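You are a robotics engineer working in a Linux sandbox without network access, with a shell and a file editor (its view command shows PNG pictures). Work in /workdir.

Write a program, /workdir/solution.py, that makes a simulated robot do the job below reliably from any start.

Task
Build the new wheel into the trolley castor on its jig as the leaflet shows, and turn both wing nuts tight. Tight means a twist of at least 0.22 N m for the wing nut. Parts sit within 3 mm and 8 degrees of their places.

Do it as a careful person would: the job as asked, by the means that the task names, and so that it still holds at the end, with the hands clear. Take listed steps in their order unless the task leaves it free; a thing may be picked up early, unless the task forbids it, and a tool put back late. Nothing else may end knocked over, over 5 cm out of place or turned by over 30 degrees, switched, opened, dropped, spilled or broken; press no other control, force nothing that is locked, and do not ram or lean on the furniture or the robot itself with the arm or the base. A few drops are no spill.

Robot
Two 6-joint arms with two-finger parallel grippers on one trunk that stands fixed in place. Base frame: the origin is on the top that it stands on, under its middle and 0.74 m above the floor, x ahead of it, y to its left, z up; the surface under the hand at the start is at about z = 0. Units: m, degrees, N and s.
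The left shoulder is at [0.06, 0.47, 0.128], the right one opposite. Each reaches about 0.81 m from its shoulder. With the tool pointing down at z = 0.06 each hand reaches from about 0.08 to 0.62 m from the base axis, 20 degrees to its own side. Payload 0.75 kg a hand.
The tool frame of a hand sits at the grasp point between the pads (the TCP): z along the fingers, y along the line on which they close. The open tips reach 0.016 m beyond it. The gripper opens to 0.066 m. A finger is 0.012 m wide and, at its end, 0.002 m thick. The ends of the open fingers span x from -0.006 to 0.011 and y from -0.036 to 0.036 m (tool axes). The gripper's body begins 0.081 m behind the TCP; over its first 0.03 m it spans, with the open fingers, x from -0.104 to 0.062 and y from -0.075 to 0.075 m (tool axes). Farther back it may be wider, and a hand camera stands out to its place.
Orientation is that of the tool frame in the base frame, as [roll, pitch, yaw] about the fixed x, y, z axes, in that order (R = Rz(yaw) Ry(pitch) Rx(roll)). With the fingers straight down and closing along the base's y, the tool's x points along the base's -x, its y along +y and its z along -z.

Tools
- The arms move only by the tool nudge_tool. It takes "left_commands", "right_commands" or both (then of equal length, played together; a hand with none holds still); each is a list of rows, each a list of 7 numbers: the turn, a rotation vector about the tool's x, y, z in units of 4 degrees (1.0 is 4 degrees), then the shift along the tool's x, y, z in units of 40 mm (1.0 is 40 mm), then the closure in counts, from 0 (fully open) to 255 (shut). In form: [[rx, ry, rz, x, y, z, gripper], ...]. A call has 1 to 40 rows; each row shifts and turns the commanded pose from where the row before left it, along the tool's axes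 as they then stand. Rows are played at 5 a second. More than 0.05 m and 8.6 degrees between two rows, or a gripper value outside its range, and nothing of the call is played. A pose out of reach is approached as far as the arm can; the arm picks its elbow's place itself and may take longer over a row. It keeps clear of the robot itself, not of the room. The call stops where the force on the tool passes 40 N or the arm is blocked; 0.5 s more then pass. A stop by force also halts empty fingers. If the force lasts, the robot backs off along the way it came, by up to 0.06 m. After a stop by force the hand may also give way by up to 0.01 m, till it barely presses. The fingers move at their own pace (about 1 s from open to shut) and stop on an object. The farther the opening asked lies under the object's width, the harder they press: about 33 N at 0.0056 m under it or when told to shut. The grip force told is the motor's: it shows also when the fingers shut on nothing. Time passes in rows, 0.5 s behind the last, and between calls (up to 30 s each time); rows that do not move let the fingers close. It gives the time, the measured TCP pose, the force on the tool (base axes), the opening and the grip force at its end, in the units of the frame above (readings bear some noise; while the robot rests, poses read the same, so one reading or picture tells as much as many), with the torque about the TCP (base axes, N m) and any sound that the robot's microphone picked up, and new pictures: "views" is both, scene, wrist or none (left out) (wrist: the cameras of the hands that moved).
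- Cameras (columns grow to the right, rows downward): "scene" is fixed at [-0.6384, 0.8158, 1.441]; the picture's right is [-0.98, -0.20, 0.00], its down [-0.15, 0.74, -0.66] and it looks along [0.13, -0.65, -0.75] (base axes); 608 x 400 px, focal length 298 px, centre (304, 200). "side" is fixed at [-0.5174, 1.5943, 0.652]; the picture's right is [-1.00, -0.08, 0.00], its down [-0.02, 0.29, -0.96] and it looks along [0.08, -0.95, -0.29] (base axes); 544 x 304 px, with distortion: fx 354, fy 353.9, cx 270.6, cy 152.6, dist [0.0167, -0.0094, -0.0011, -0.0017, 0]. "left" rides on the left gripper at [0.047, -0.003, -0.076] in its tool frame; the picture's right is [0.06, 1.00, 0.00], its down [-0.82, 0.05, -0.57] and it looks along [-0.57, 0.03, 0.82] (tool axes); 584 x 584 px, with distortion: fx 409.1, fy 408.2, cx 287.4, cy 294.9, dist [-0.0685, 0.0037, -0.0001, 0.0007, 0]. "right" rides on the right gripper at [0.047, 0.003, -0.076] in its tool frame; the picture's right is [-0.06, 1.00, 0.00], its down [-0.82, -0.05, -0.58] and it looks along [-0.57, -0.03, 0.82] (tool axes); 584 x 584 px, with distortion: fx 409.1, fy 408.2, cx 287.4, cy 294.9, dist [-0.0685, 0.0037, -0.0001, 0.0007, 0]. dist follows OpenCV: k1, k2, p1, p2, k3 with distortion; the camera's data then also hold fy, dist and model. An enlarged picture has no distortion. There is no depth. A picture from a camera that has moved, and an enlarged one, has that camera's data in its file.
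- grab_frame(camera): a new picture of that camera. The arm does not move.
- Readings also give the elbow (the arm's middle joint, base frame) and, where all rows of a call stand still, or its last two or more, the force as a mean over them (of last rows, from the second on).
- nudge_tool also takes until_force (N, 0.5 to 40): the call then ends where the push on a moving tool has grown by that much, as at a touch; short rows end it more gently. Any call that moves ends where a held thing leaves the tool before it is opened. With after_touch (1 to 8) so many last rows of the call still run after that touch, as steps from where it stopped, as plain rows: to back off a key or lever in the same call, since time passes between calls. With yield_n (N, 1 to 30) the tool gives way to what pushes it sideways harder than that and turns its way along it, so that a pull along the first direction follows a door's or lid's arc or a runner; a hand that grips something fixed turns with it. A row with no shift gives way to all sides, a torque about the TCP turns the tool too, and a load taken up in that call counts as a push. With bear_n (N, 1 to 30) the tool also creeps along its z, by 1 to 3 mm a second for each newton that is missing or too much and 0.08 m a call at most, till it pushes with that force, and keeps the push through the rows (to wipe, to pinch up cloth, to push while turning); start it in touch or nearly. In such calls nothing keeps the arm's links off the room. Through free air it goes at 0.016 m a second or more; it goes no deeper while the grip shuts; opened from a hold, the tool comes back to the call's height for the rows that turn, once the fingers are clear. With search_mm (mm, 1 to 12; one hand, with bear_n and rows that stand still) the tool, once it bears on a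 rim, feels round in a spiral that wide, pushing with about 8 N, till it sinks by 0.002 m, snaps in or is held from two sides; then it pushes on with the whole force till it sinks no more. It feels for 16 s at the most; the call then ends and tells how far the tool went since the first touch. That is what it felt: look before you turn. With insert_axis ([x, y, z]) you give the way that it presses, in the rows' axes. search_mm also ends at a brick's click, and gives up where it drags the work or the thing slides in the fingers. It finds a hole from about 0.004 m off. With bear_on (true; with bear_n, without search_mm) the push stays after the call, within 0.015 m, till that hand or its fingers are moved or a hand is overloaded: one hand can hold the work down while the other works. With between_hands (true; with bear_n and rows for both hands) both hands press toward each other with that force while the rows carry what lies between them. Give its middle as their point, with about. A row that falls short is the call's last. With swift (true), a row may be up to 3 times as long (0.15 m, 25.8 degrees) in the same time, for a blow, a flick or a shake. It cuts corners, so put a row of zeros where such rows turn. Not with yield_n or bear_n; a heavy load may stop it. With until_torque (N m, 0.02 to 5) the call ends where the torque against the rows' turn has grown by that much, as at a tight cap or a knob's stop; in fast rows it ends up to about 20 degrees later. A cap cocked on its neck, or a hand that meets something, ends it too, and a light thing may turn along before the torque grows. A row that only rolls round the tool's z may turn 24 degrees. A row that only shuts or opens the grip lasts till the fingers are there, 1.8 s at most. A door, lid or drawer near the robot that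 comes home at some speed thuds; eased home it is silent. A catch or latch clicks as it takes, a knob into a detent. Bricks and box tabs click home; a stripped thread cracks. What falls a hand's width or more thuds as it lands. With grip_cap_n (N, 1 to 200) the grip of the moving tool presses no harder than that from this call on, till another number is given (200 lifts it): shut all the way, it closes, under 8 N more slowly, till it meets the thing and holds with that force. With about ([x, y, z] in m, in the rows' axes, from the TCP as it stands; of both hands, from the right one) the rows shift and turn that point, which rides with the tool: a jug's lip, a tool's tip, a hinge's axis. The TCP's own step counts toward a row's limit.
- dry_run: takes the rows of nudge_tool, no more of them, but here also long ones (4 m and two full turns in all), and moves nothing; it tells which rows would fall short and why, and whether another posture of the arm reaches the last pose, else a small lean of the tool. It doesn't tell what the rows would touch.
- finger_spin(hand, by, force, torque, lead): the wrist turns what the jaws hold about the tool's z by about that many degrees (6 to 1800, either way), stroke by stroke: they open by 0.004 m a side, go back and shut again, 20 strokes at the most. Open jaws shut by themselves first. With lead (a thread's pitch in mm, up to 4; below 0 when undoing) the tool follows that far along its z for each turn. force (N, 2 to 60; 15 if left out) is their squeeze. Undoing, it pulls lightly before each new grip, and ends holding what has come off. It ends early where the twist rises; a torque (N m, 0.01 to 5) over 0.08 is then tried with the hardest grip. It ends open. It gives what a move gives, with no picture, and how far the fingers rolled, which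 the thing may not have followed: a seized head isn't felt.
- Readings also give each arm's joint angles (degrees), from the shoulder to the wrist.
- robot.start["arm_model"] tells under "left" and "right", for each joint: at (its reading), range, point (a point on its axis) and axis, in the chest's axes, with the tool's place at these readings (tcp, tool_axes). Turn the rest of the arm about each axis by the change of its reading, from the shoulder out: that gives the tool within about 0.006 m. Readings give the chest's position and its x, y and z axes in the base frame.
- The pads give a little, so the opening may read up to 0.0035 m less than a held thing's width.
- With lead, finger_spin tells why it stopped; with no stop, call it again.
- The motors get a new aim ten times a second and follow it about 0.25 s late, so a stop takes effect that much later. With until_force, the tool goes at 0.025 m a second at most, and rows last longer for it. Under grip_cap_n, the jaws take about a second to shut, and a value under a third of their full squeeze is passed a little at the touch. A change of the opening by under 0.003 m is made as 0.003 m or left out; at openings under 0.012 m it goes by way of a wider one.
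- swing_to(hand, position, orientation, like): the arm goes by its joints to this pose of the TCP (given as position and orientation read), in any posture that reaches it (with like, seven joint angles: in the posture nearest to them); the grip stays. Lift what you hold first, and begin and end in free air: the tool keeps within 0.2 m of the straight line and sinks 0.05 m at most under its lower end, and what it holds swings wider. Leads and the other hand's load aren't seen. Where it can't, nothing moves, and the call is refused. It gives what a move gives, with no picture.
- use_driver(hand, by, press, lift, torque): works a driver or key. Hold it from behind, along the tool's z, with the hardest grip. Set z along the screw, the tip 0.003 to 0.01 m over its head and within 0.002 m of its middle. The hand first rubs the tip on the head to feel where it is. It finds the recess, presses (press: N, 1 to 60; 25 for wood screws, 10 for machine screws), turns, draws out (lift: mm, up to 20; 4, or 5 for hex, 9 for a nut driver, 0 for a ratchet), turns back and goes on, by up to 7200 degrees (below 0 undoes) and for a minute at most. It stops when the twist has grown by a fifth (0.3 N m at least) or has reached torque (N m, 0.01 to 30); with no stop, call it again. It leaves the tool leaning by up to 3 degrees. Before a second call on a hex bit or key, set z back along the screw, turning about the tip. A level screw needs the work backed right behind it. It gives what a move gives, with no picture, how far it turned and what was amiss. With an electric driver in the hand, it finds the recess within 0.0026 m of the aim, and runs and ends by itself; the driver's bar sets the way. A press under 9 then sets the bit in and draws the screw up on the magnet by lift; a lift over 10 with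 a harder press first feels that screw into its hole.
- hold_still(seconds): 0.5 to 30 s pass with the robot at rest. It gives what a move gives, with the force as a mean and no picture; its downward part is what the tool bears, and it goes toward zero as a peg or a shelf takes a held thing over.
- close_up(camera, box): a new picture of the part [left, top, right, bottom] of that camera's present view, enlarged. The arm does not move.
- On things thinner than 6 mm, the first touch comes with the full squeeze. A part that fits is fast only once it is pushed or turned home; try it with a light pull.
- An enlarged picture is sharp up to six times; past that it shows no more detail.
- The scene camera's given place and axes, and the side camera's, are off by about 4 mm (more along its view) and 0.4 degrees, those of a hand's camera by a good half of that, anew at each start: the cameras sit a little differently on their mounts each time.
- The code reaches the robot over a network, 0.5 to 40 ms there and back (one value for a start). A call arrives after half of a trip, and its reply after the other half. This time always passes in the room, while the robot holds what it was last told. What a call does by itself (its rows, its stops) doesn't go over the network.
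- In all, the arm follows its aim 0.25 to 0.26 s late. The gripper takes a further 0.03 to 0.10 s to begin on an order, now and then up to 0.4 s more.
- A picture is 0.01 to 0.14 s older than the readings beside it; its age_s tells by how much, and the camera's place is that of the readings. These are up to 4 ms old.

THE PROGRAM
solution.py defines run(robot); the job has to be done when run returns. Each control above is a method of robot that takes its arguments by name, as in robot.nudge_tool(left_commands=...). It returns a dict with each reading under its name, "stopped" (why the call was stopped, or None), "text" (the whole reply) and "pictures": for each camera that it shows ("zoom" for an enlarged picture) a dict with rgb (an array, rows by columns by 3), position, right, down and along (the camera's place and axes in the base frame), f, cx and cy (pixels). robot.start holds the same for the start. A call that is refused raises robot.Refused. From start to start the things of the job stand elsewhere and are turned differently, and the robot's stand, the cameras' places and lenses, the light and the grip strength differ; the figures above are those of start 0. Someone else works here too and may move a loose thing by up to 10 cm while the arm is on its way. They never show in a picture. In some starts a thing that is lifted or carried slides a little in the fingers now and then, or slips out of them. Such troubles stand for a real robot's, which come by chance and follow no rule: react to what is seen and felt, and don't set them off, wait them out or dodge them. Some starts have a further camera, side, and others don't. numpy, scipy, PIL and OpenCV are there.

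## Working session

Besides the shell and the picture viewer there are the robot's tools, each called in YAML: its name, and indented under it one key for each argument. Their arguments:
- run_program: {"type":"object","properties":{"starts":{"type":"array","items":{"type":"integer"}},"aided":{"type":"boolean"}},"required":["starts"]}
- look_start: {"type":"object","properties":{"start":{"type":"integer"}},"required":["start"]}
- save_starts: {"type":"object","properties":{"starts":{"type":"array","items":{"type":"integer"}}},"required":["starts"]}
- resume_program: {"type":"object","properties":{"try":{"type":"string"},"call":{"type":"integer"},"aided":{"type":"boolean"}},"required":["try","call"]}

Start 0 reads:
t: 0.0
left_position: [0.3181, 0.1509, 0.2222]
left_orientation: [179.3, -0.7, 179.7]
left_contact_force: [0.5, -1.3, 0.2]
left_wrist_torque: [-0.03, 0.0, 0.0]
left_grip_width: 0.0661
left_grip_force: 0.0
left_joint angles: [51.0, 10.7, 0.0, 77.4, 0.1, 92.9, 50.6]
left_elbow: [0.1319, 0.3811, 0.4119]
right_position: [0.3255, -0.1344, 0.2444]
right_orientation: [-179.4, -0.7, -179.8]
right_contact_force: [-0.4, -0.1, -0.3]
right_wrist_torque: [0.02, 0.0, -0.04]
right_grip_width: 0.0661
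right_grip_force: 0.2
right_joint angles: [51.6, 14.8, 0.0, 67.4, 0.2, 98.8, 51.3]
right_elbow: [0.1429, -0.365, 0.4029]
chest position: [0.0, 0.0001, 0.1279]
chest axes: [[1.0, -0.0003, 0.0], [0.0003, 1.0, 0.0], [0.0, 0.0, 1.0]]
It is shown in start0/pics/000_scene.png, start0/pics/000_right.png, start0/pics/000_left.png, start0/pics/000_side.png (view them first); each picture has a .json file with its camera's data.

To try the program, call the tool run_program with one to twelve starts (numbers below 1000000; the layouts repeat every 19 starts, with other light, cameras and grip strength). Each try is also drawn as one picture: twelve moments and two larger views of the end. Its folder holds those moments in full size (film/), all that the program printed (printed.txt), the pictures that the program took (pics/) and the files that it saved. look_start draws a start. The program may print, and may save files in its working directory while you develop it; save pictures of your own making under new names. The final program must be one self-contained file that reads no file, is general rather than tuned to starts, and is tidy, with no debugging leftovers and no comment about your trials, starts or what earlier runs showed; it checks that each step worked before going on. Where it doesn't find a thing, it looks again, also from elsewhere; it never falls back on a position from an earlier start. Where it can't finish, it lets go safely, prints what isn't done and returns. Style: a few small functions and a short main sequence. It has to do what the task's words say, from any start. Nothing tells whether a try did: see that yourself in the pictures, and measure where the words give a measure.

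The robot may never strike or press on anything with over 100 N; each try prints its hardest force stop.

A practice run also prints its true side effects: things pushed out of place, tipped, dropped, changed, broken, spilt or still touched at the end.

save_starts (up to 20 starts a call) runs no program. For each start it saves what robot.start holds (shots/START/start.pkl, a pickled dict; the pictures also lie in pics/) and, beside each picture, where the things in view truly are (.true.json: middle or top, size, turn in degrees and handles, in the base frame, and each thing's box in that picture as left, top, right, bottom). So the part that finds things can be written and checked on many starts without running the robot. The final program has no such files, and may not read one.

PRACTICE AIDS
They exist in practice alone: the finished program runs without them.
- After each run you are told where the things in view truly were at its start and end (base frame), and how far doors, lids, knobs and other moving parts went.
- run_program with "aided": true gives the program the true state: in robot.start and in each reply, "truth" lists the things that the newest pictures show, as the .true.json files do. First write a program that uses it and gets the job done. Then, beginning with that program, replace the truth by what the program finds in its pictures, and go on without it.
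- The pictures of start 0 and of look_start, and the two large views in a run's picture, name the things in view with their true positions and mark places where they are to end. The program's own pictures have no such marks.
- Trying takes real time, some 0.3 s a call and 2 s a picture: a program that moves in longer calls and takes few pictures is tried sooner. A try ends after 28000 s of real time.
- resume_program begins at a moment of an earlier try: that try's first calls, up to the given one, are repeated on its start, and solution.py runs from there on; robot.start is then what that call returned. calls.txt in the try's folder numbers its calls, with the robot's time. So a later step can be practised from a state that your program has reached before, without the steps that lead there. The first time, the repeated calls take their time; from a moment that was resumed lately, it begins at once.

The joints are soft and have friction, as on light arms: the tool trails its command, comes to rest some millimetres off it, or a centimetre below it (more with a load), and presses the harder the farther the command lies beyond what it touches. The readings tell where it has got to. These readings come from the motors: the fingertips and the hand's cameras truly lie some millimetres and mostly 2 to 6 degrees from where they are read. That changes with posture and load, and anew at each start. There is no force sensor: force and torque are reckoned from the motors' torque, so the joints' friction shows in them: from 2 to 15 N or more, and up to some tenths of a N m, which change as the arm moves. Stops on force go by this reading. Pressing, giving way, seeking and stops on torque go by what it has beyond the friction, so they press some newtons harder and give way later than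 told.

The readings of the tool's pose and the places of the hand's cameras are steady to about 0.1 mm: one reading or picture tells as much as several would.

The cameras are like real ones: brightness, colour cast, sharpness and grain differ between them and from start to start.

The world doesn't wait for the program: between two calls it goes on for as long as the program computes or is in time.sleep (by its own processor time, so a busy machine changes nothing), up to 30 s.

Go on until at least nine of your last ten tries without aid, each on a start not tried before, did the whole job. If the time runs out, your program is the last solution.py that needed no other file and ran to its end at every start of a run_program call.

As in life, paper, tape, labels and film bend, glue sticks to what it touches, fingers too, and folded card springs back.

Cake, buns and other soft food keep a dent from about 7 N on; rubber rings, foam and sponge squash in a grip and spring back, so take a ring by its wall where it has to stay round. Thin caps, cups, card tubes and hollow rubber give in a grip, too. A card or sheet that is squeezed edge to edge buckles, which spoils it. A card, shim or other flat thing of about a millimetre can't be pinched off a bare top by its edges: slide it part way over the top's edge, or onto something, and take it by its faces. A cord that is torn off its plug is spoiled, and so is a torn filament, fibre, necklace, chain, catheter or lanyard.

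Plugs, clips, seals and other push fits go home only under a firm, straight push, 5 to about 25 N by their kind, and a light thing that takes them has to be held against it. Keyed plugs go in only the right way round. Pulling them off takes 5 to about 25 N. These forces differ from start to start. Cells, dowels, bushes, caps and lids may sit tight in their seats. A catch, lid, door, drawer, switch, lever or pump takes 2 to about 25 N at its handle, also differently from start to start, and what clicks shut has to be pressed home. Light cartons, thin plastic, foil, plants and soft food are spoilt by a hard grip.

```bash
cd /workdir; ls -laR . | head -60; cat start0/pics/*.json; nproc; free -g; python3 -c "import cv2, scipy, numpy, sys; print(cv2.__version__, scipy.__version__, numpy.__version__, sys.version)"
```

```text
.:
total 16
drwxr-xr-x  4 agent agent 4096 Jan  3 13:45 .
drwxr-xr-x 22 root  root  4096 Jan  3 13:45 ..
drwxr-xr-x  2 agent agent 4096 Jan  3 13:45 pics
drwxr-xr-x  3 agent agent 4096 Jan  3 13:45 start0

./pics:
total 8
drwxr-xr-x 2 agent agent 4096 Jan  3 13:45 .
drwxr-xr-x 4 agent agent 4096 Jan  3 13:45 ..

./start0:
total 12
drwxr-xr-x 3 agent agent 4096 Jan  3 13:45 .
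drwxr-xr-x 4 agent agent 4096 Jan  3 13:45 ..
drwxr-xr-x 2 agent agent 4096 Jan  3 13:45 pics

./start0/pics:
total 1532
drwxr-xr-x 2 agent agent   4096 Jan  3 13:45 .
drwxr-xr-x 3 agent agent   4096 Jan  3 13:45 ..
-rw-r--r-- 1 agent agent    277 Jan  1  1970 000_left.json
-rw-r--r-- 1 agent agent 410736 Jan  1  1970 000_left.png
-rw-r--r-- 1 agent agent    278 Jan  1  1970 000_right.json
-rw-r--r-- 1 agent agent 496522 Jan  1  1970 000_right.png
-rw-r--r-- 1 agent agent    199 Jan  1  1970 000_scene.json
-rw-r--r-- 1 agent agent 388562 Jan  1  1970 000_scene.png
-rw-r--r-- 1 agent agent    276 Jan  1  1970 000_side.json
-rw-r--r-- 1 agent agent 239764 Jan  1  1970 000_side.png
{"position": [0.2713, 0.1461, 0.2984], "right": [-0.0539, 0.9984, 0.0126], "down": [0.8245, 0.0374, 0.5646], "along": [0.5633, 0.0408, -0.8253], "f": 409.1, "cx": 287.4, "cy": 294.9, "fy": 408.2, "dist": [-0.0685, 0.0037, -0.0001, 0.0007, 0], "model": "radial", "age_s": 0.016}{"position": [0.279, -0.1308, 0.3208], "right": [0.0563, 0.9984, -0.0118], "down": [0.8241, -0.0397, 0.565], "along": [0.5635, -0.0415, -0.8251], "f": 409.1, "cx": 287.4, "cy": 294.9, "fy": 408.2, "dist": [-0.0685, 0.0037, -0.0001, 0.0007, 0], "model": "radial", "age_s": 0.022}{"position": [-0.6384, 0.8158, 1.441], "right": [-0.9799, -0.1995, 0.0], "down": [-0.1496, 0.7352, -0.6611], "along": [0.1319, -0.6478, -0.7503], "f": 298.1, "cx": 304.0, "cy": 200.0, "age_s": 0.091}{"position": [-0.5174, 1.5943, 0.652], "right": [-0.9969, -0.0786, 0.0], "down": [-0.023, 0.2911, -0.9564], "along": [0.0752, -0.9535, -0.292], "f": 354.0, "cx": 270.6, "cy": 152.6, "fy": 353.9, "dist": [0.0167, -0.0094, -0.0011, -0.0017, 0], "model": "radial", "age_s": 0.06}2
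               total        used        free      shared  buff/cache   available
Mem:               3           0           3           0           0           3
Swap:              0           0           0
4.12.0 1.16.1 2.3.5 3.13.15 (main, Aug  5 2026, 12:25:43) [GCC 15.3.0]
```

View /workdir/start0/pics/000_scene.png

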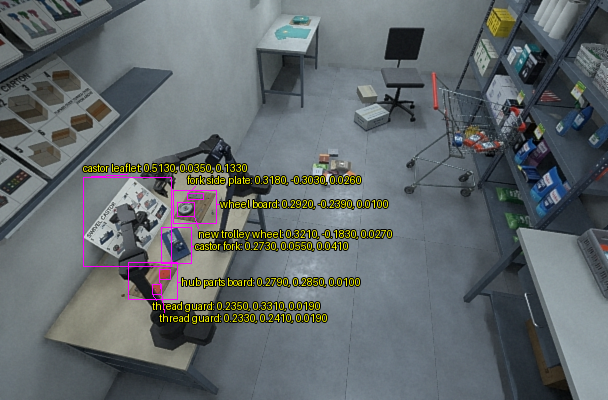

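View /workdir/start0/pics/000_right.png

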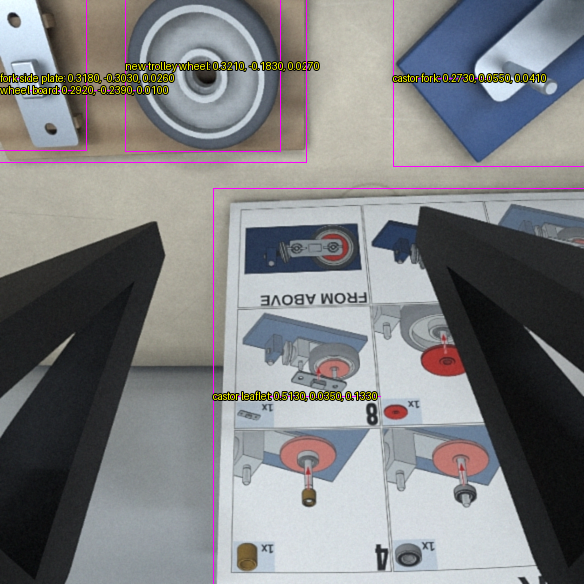

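View /workdir/start0/pics/000_left.png

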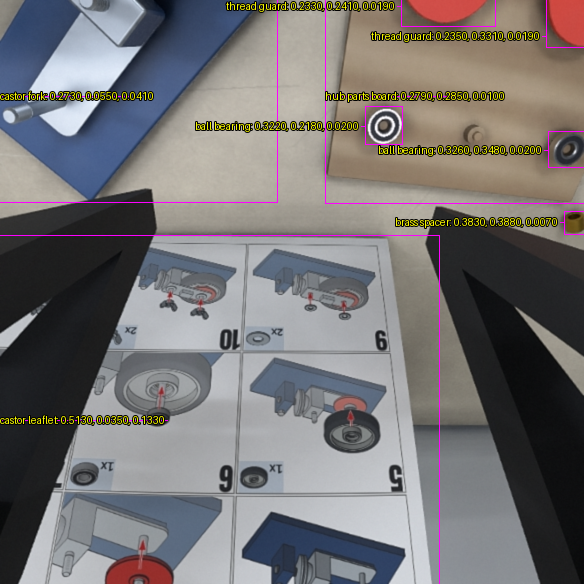

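View /workdir/start0/pics/000_side.png

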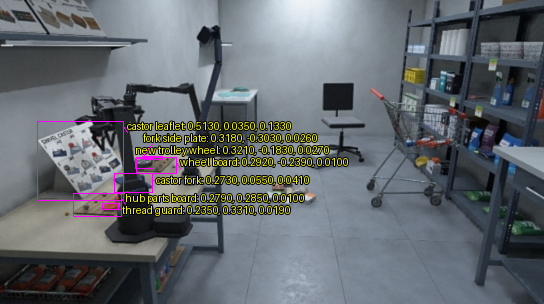

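save_starts:
  starts: [0,1,2,3,4,5,6,7,8,9,10,11,12,13,14,15,16,17,18]

```text
shots/0: start.pkl, pics/000_scene.true.json, pics/000_right.true.json, pics/000_left.true.json, pics/000_side.true.json
shots/1: start.pkl, pics/000_scene.true.json, pics/000_right.true.json, pics/000_left.true.json, pics/000_side.true.json
shots/2: start.pkl, pics/000_scene.true.json, pics/000_right.true.json, pics/000_left.true.json, pics/000_side.true.json
shots/3: start.pkl, pics/000_scene.true.json, pics/000_right.true.json, pics/000_left.true.json, pics/000_side.true.json
shots/4: start.pkl, pics/000_scene.true.json, pics/000_right.true.json, pics/000_left.true.json, pics/000_side.true.json
shots/5: start.pkl, pics/000_scene.true.json, pics/000_right.true.json, pics/000_left.true.json, pics/000_side.true.json
shots/6: start.pkl, pics/000_scene.true.json, pics/000_right.true.json, pics/000_left.true.json, pics/000_side.true.json
shots/7: start.pkl, pics/000_scene.true.json, pics/000_right.true.json, pics/000_left.true.json, pics/000_side.true.json
shots/8: start.pkl, pics/000_scene.true.json, pics/000_right.true.json, pics/000_left.true.json, pics/000_side.true.json
shots/9: start.pkl, pics/000_scene.true.json, pics/000_right.true.json, pics/000_left.true.json, pics/000_side.true.json
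shots/10: start.pkl, pics/000_scene.true.json, pics/000_right.true.json, pics/000_left.true.json, pics/000_side.true.json
shots/11: start.pkl, pics/000_scene.true.json, pics/000_right.true.json, pics/000_left.true.json, pics/000_side.true.json
shots/12: start.pkl, pics/000_scene.true.json, pics/000_right.true.json, pics/000_left.true.json, pics/000_side.true.json
shots/13: start.pkl, pics/000_scene.true.json, pics/000_right.true.json, pics/000_left.true.json, pics/000_side.true.json
shots/14: start.pkl, pics/000_scene.true.json, pics/000_right.true.json, pics/000_left.true.json, pics/000_side.true.json
shots/15: start.pkl, pics/000_scene.true.json, pics/000_right.true.json, pics/000_left.true.json, pics/000_side.true.json
shots/16: start.pkl, pics/000_scene.true.json, pics/000_right.true.json, pics/000_left.true.json, pics/000_side.true.json
shots/17: start.pkl, pics/000_scene.true.json, pics/000_right.true.json, pics/000_left.true.json, pics/000_side.true.json
shots/18: start.pkl, pics/000_scene.true.json, pics/000_right.true.json, pics/000_left.true.json, pics/000_side.true.json
```

```bash
cd /workdir; ls -R shots/0; cat shots/0/pics/000_scene.true.json; echo; cat shots/0/pics/000_left.true.json; echo; python3 -c "
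import pickle
d=pickle.load(open('shots/0/start.pkl','rb'))
for k,v in d.items():
    if k=='pictures':
        for c,p in v.items(): print(c,{a:(b if a!='rgb' else b.shape) for a,b in p.items()})
    else: print(k,repr(v))
"
```

```text
shots/0:
pics
start.pkl

shots/0/pics:
000_left.json
000_left.png
000_left.true.json
000_right.json
000_right.png
000_right.true.json
000_scene.json
000_scene.png
000_scene.true.json
000_side.json
000_side.png
000_side.true.json
{"time_s": 0.0, "things": [{"name": "castor fork", "centre": [0.273, 0.055, 0.041], "size": [0.22, 0.1, 0.082], "yaw": 137.0, "tilt": 0, "foot_top_z": [0.0, 0.082], "box": [161, 227, 191, 263]}, {"name": "thread guard", "centre": [0.235, 0.331, 0.019], "size": [0.058, 0.058, 0.006], "yaw": 88.0, "tilt": 0, "foot_top_z": [0.016, 0.022], "box": [152, 284, 161, 294]}, {"name": "thread guard", "centre": [0.233, 0.241, 0.019], "size": [0.058, 0.058, 0.006], "yaw": 88.0, "tilt": 0, "foot_top_z": [0.016, 0.022], "box": [159, 269, 170, 279]}, {"name": "ball bearing", "centre": [0.326, 0.348, 0.02], "size": [0.022, 0.021, 0.007], "yaw": 88.0, "tilt": 0, "foot_top_z": [0.016, 0.023]}, {"name": "ball bearing", "centre": [0.322, 0.218, 0.02], "size": [0.022, 0.021, 0.007], "yaw": 88.0, "tilt": 0, "foot_top_z": [0.016, 0.023]}, {"name": "brass spacer", "centre": [0.383, 0.388, 0.007], "size": [0.014, 0.013, 0.012], "yaw": -61.0, "tilt": 90, "foot_top_z": [-0.002, 0.015]}, {"name": "new trolley wheel", "centre": [0.321, -0.183, 0.027], "size": [0.096, 0.096, 0.026], "yaw": 91.0, "tilt": 0, "foot_top_z": [0.014, 0.04], "box": [177, 202, 194, 216]}, {"name": "fork side plate", "centre": [0.318, -0.303, 0.026], "size": [0.101, 0.036, 0.012], "yaw": 1.0, "tilt": 0, "foot_top_z": [0.02, 0.032], "box": [187, 193, 203, 199]}, {"name":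 "hub parts board", "centre": [0.279, 0.285, 0.01], "size": [0.19, 0.17, 0.02], "yaw": -92.0, "tilt": 0, "foot_top_z": [0.0, 0.02], "box": [128, 262, 177, 299]}, {"name": "castor leaflet", "centre": [0.513, 0.035, 0.133], "size": [0.42, 0.193, 0.265], "yaw": -88.0, "tilt": 0, "foot_top_z": [0.0, 0.265], "box": [83, 177, 171, 266]}, {"name": "wheel board", "centre": [0.292, -0.239, 0.01], "size": [0.24, 0.18, 0.02], "yaw": -89.0, "tilt": 0, "foot_top_z": [0.0, 0.02], "box": [173, 190, 216, 223]}]}
{"time_s": 0.0, "things": [{"name": "castor fork", "centre": [0.273, 0.055, 0.041], "size": [0.22, 0.1, 0.082], "yaw": 137.0, "tilt": 0, "foot_top_z": [0.0, 0.082], "box": [-21, -14, 277, 202]}, {"name": "thread guard", "centre": [0.235, 0.331, 0.019], "size": [0.058, 0.058, 0.006], "yaw": 88.0, "tilt": 0, "foot_top_z": [0.016, 0.022], "box": [546, -5, 589, 47]}, {"name": "thread guard", "centre": [0.233, 0.241, 0.019], "size": [0.058, 0.058, 0.006], "yaw": 88.0, "tilt": 0, "foot_top_z": [0.016, 0.022], "box": [401, -13, 495, 26]}, {"name": "ball bearing", "centre": [0.326, 0.348, 0.02], "size": [0.022, 0.021, 0.007], "yaw": 88.0, "tilt": 0, "foot_top_z": [0.016, 0.023], "box": [548, 131, 586, 167]}, {"name": "ball bearing", "centre": [0.322, 0.218, 0.02], "size": [0.022, 0.021, 0.007], "yaw": 88.0, "tilt": 0, "foot_top_z": [0.016, 0.023], "box": [365, 106, 402, 144]}, {"name": "brass spacer", "centre": [0.383, 0.388, 0.007], "size": [0.014, 0.013, 0.012], "yaw": -61.0, "tilt": 90, "foot_top_z": [-0.002, 0.015], "box": [564, 211, 585, 234]}, {"name": "new trolley wheel", "centre": [0.321, -0.183, 0.027], "size": [0.096, 0.096, 0.026], "yaw": 91.0, "tilt": 0, "foot_top_z": [0.014, 0.04]}, {"name": "fork side plate", "centre": [0.318, -0.303, 0.026], "size": [0.101, 0.036, 0.012],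 "yaw": 1.0, "tilt": 0, "foot_top_z": [0.02, 0.032]}, {"name": "hub parts board", "centre": [0.279, 0.285, 0.01], "size": [0.19, 0.17, 0.02], "yaw": -92.0, "tilt": 0, "foot_top_z": [0.0, 0.02], "box": [325, -14, 597, 203]}, {"name": "castor leaflet", "centre": [0.513, 0.035, 0.133], "size": [0.42, 0.193, 0.265], "yaw": -88.0, "tilt": 0, "foot_top_z": [0.0, 0.265], "box": [-21, 235, 439, 601]}, {"name": "wheel board", "centre": [0.292, -0.239, 0.01], "size": [0.24, 0.18, 0.02], "yaw": -89.0, "tilt": 0, "foot_top_z": [0.0, 0.02]}]}
stopped None
text 't: 0.0\nleft_position: [0.3181, 0.1509, 0.2222]\nleft_orientation: [179.3, -0.7, 179.7]\nleft_contact_force: [0.5, -1.3, 0.2]\nleft_wrist_torque: [-0.03, 0.0, 0.0]\nleft_grip_width: 0.0661\nleft_grip_force: 0.0\nleft_joint angles: [51.0, 10.7, 0.0, 77.4, 0.1, 92.9, 50.6]\nleft_elbow: [0.1319, 0.3811, 0.4119]\nright_position: [0.3255, -0.1344, 0.2444]\nright_orientation: [-179.4, -0.7, -179.8]\nright_contact_force: [-0.4, -0.1, -0.3]\nright_wrist_torque: [0.02, 0.0, -0.04]\nright_grip_width: 0.0661\nright_grip_force: 0.2\nright_joint angles: [51.6, 14.8, 0.0, 67.4, 0.2, 98.8, 51.3]\nright_elbow: [0.1429, -0.365, 0.4029]\nchest position: [0.0, 0.0001, 0.1279]\nchest axes: [[1.0, -0.0003, 0.0], [0.0003, 1.0, 0.0], [0.0, 0.0, 1.0]]'
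t 0.0
left_position [0.3181, 0.1509, 0.2222]
left_orientation [179.3, -0.7, 179.7]
left_contact_force [0.5, -1.3, 0.2]
left_wrist_torque [-0.03, 0.0, 0.0]
left_grip_width 0.0661
left_grip_force 0.0
left_joint angles [51.0, 10.7, 0.0, 77.4, 0.1, 92.9, 50.6]
left_elbow [0.1319, 0.3811, 0.4119]
right_position [0.3255, -0.1344, 0.2444]
right_orientation [-179.4, -0.7, -179.8]
right_contact_force [-0.4, -0.1, -0.3]
right_wrist_torque [0.02, 0.0, -0.04]
right_grip_width 0.0661
right_grip_force 0.2
right_joint angles [51.6, 14.8, 0.0, 67.4, 0.2, 98.8, 51.3]
right_elbow [0.1429, -0.365, 0.4029]
chest position [0.0, 0.0001, 0.1279]
chest axes [[1.0, -0.0003, 0.0], [0.0003, 1.0, 0.0], [0.0, 0.0, 1.0]]
scene {'position': array([-0.6384,  0.8158,  1.441 ]), 'right': array([-0.9799, -0.1995,  0.    ]), 'down': array([-0.1496,  0.7352, -0.6611]), 'along': array([ 0.1319, -0.6478, -0.7503]), 'f': 298.1, 'cx': 304.0, 'cy': 200.0, 'age_s': 0.091, 'rgb': (400, 608, 3)}
right {'position': array([ 0.279 , -0.1308,  0.3208]), 'right': array([ 0.0563,  0.9984, -0.0118]), 'down': array([ 0.8241, -0.0397,  0.565 ]), 'along': array([ 0.5635, -0.0415, -0.8251]), 'f': 409.1, 'cx': 287.4, 'cy': 294.9, 'fy': 408.2, 'dist': array([-0.0685,  0.0037, -0.0001,  0.0007,  0.    ]), 'model': 'radial', 'age_s': 0.022, 'rgb': (584, 584, 3)}
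left {'position': array([0.2713, 0.1461, 0.2984]), 'right': array([-0.0539,  0.9984,  0.0126]), 'down': array([0.8245, 0.0374, 0.5646]), 'along': array([ 0.5633,  0.0408, -0.8253]), 'f': 409.1, 'cx': 287.4, 'cy': 294.9, 'fy': 408.2, 'dist': array([-0.0685,  0.0037, -0.0001,  0.0007,  0.    ]), 'model': 'radial', 'age_s': 0.016, 'rgb': (584, 584, 3)}
side {'position': array([-0.5174,  1.5943,  0.652 ]), 'right': array([-0.9969, -0.0786,  0.    ]), 'down': array([-0.023 ,  0.2911, -0.9564]), 'along': array([ 0.0752, -0.9535, -0.292 ]), 'f': 354.0, 'cx': 270.6, 'cy': 152.6, 'fy': 353.9, 'dist': array([ 0.0167, -0.0094, -0.0011, -0.0017,  0.    ]), 'model': 'radial', 'age_s': 0.06, 'rgb': (304, 544, 3)}
arm_model {'left': {'at': [50.96, 10.66, 0.0, 77.4, 0.14, 92.94, 50.64], 'range': [[-175.0, 175.0], [-104.0, 70.0], [0.0, 0.0], [2.0, 178.0], [-175.0, 175.0], [-105.0, 126.0], [-175.0, 175.0]], 'point': [[0.06, 0.47, -0.048], [0.06, 0.47, 0.0], [0.06, 0.47, 0.0], [0.1318, 0.3814, 0.2838], [0.2577, 0.2262, 0.2906], [0.3207, 0.1486, 0.294], [0.3193, 0.1498, 0.1892]], 'axis': [[0.0, 0.0, -1.0], [0.7767, 0.6299, 0.0], [0.0, 0.0, 0.0], [0.7767, 0.6299, 0.0], [-0.6295, 0.7762, -0.0338], [0.7767, 0.6298, -0.0025], [0.013, -0.0121, 0.9998]], 'slides': [False, False, False, False, False, False, False], 'tcp': [0.3182, 0.151, 0.0943], 'tool_axes': [[-0.9999, 0.0048, 0.0123], [0.0049, 0.9999, 0.0121], [-0.0122, 0.0121, -0.9999]]}, 'right': {'at': [51.6, 14.76, 0.0, 67.36, 0.17, 98.82, 51.32], 'range': [[-175.0, 175.0], [-104.0, 70.0], [0.0, 0.0], [2.0, 178.0], [-175.0, 175.0], [-105.0, 126.0], [-175.0, 175.0]], 'point': [[0.06, -0.47, -0.048], [0.06, -0.47, 0.0], [0.06, -0.47, 0.0], [0.1432, -0.365, 0.275], [0.2663, -0.2097, 0.3024], [0.3278, -0.132, 0.3161], [0.3265, -0.1332, 0.2113]],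 'axis': [[0.0, 0.0, 1.0], [-0.7837, 0.6211, 0.0], [0.0, 0.0, 0.0], [-0.7837, 0.6211, 0.0], [0.6152, 0.7764, 0.137], [-0.784, 0.6208, 0.003], [-0.0126, -0.0111, -0.9999]], 'slides': [False, False, False, False, False, False, False], 'tcp': [0.3254, -0.1343, 0.1163], 'tool_axes': [[-0.9999, -0.0045, 0.0118], [-0.0047, 0.9999, -0.011], [-0.0118, -0.0111, -0.9999]]}}
```

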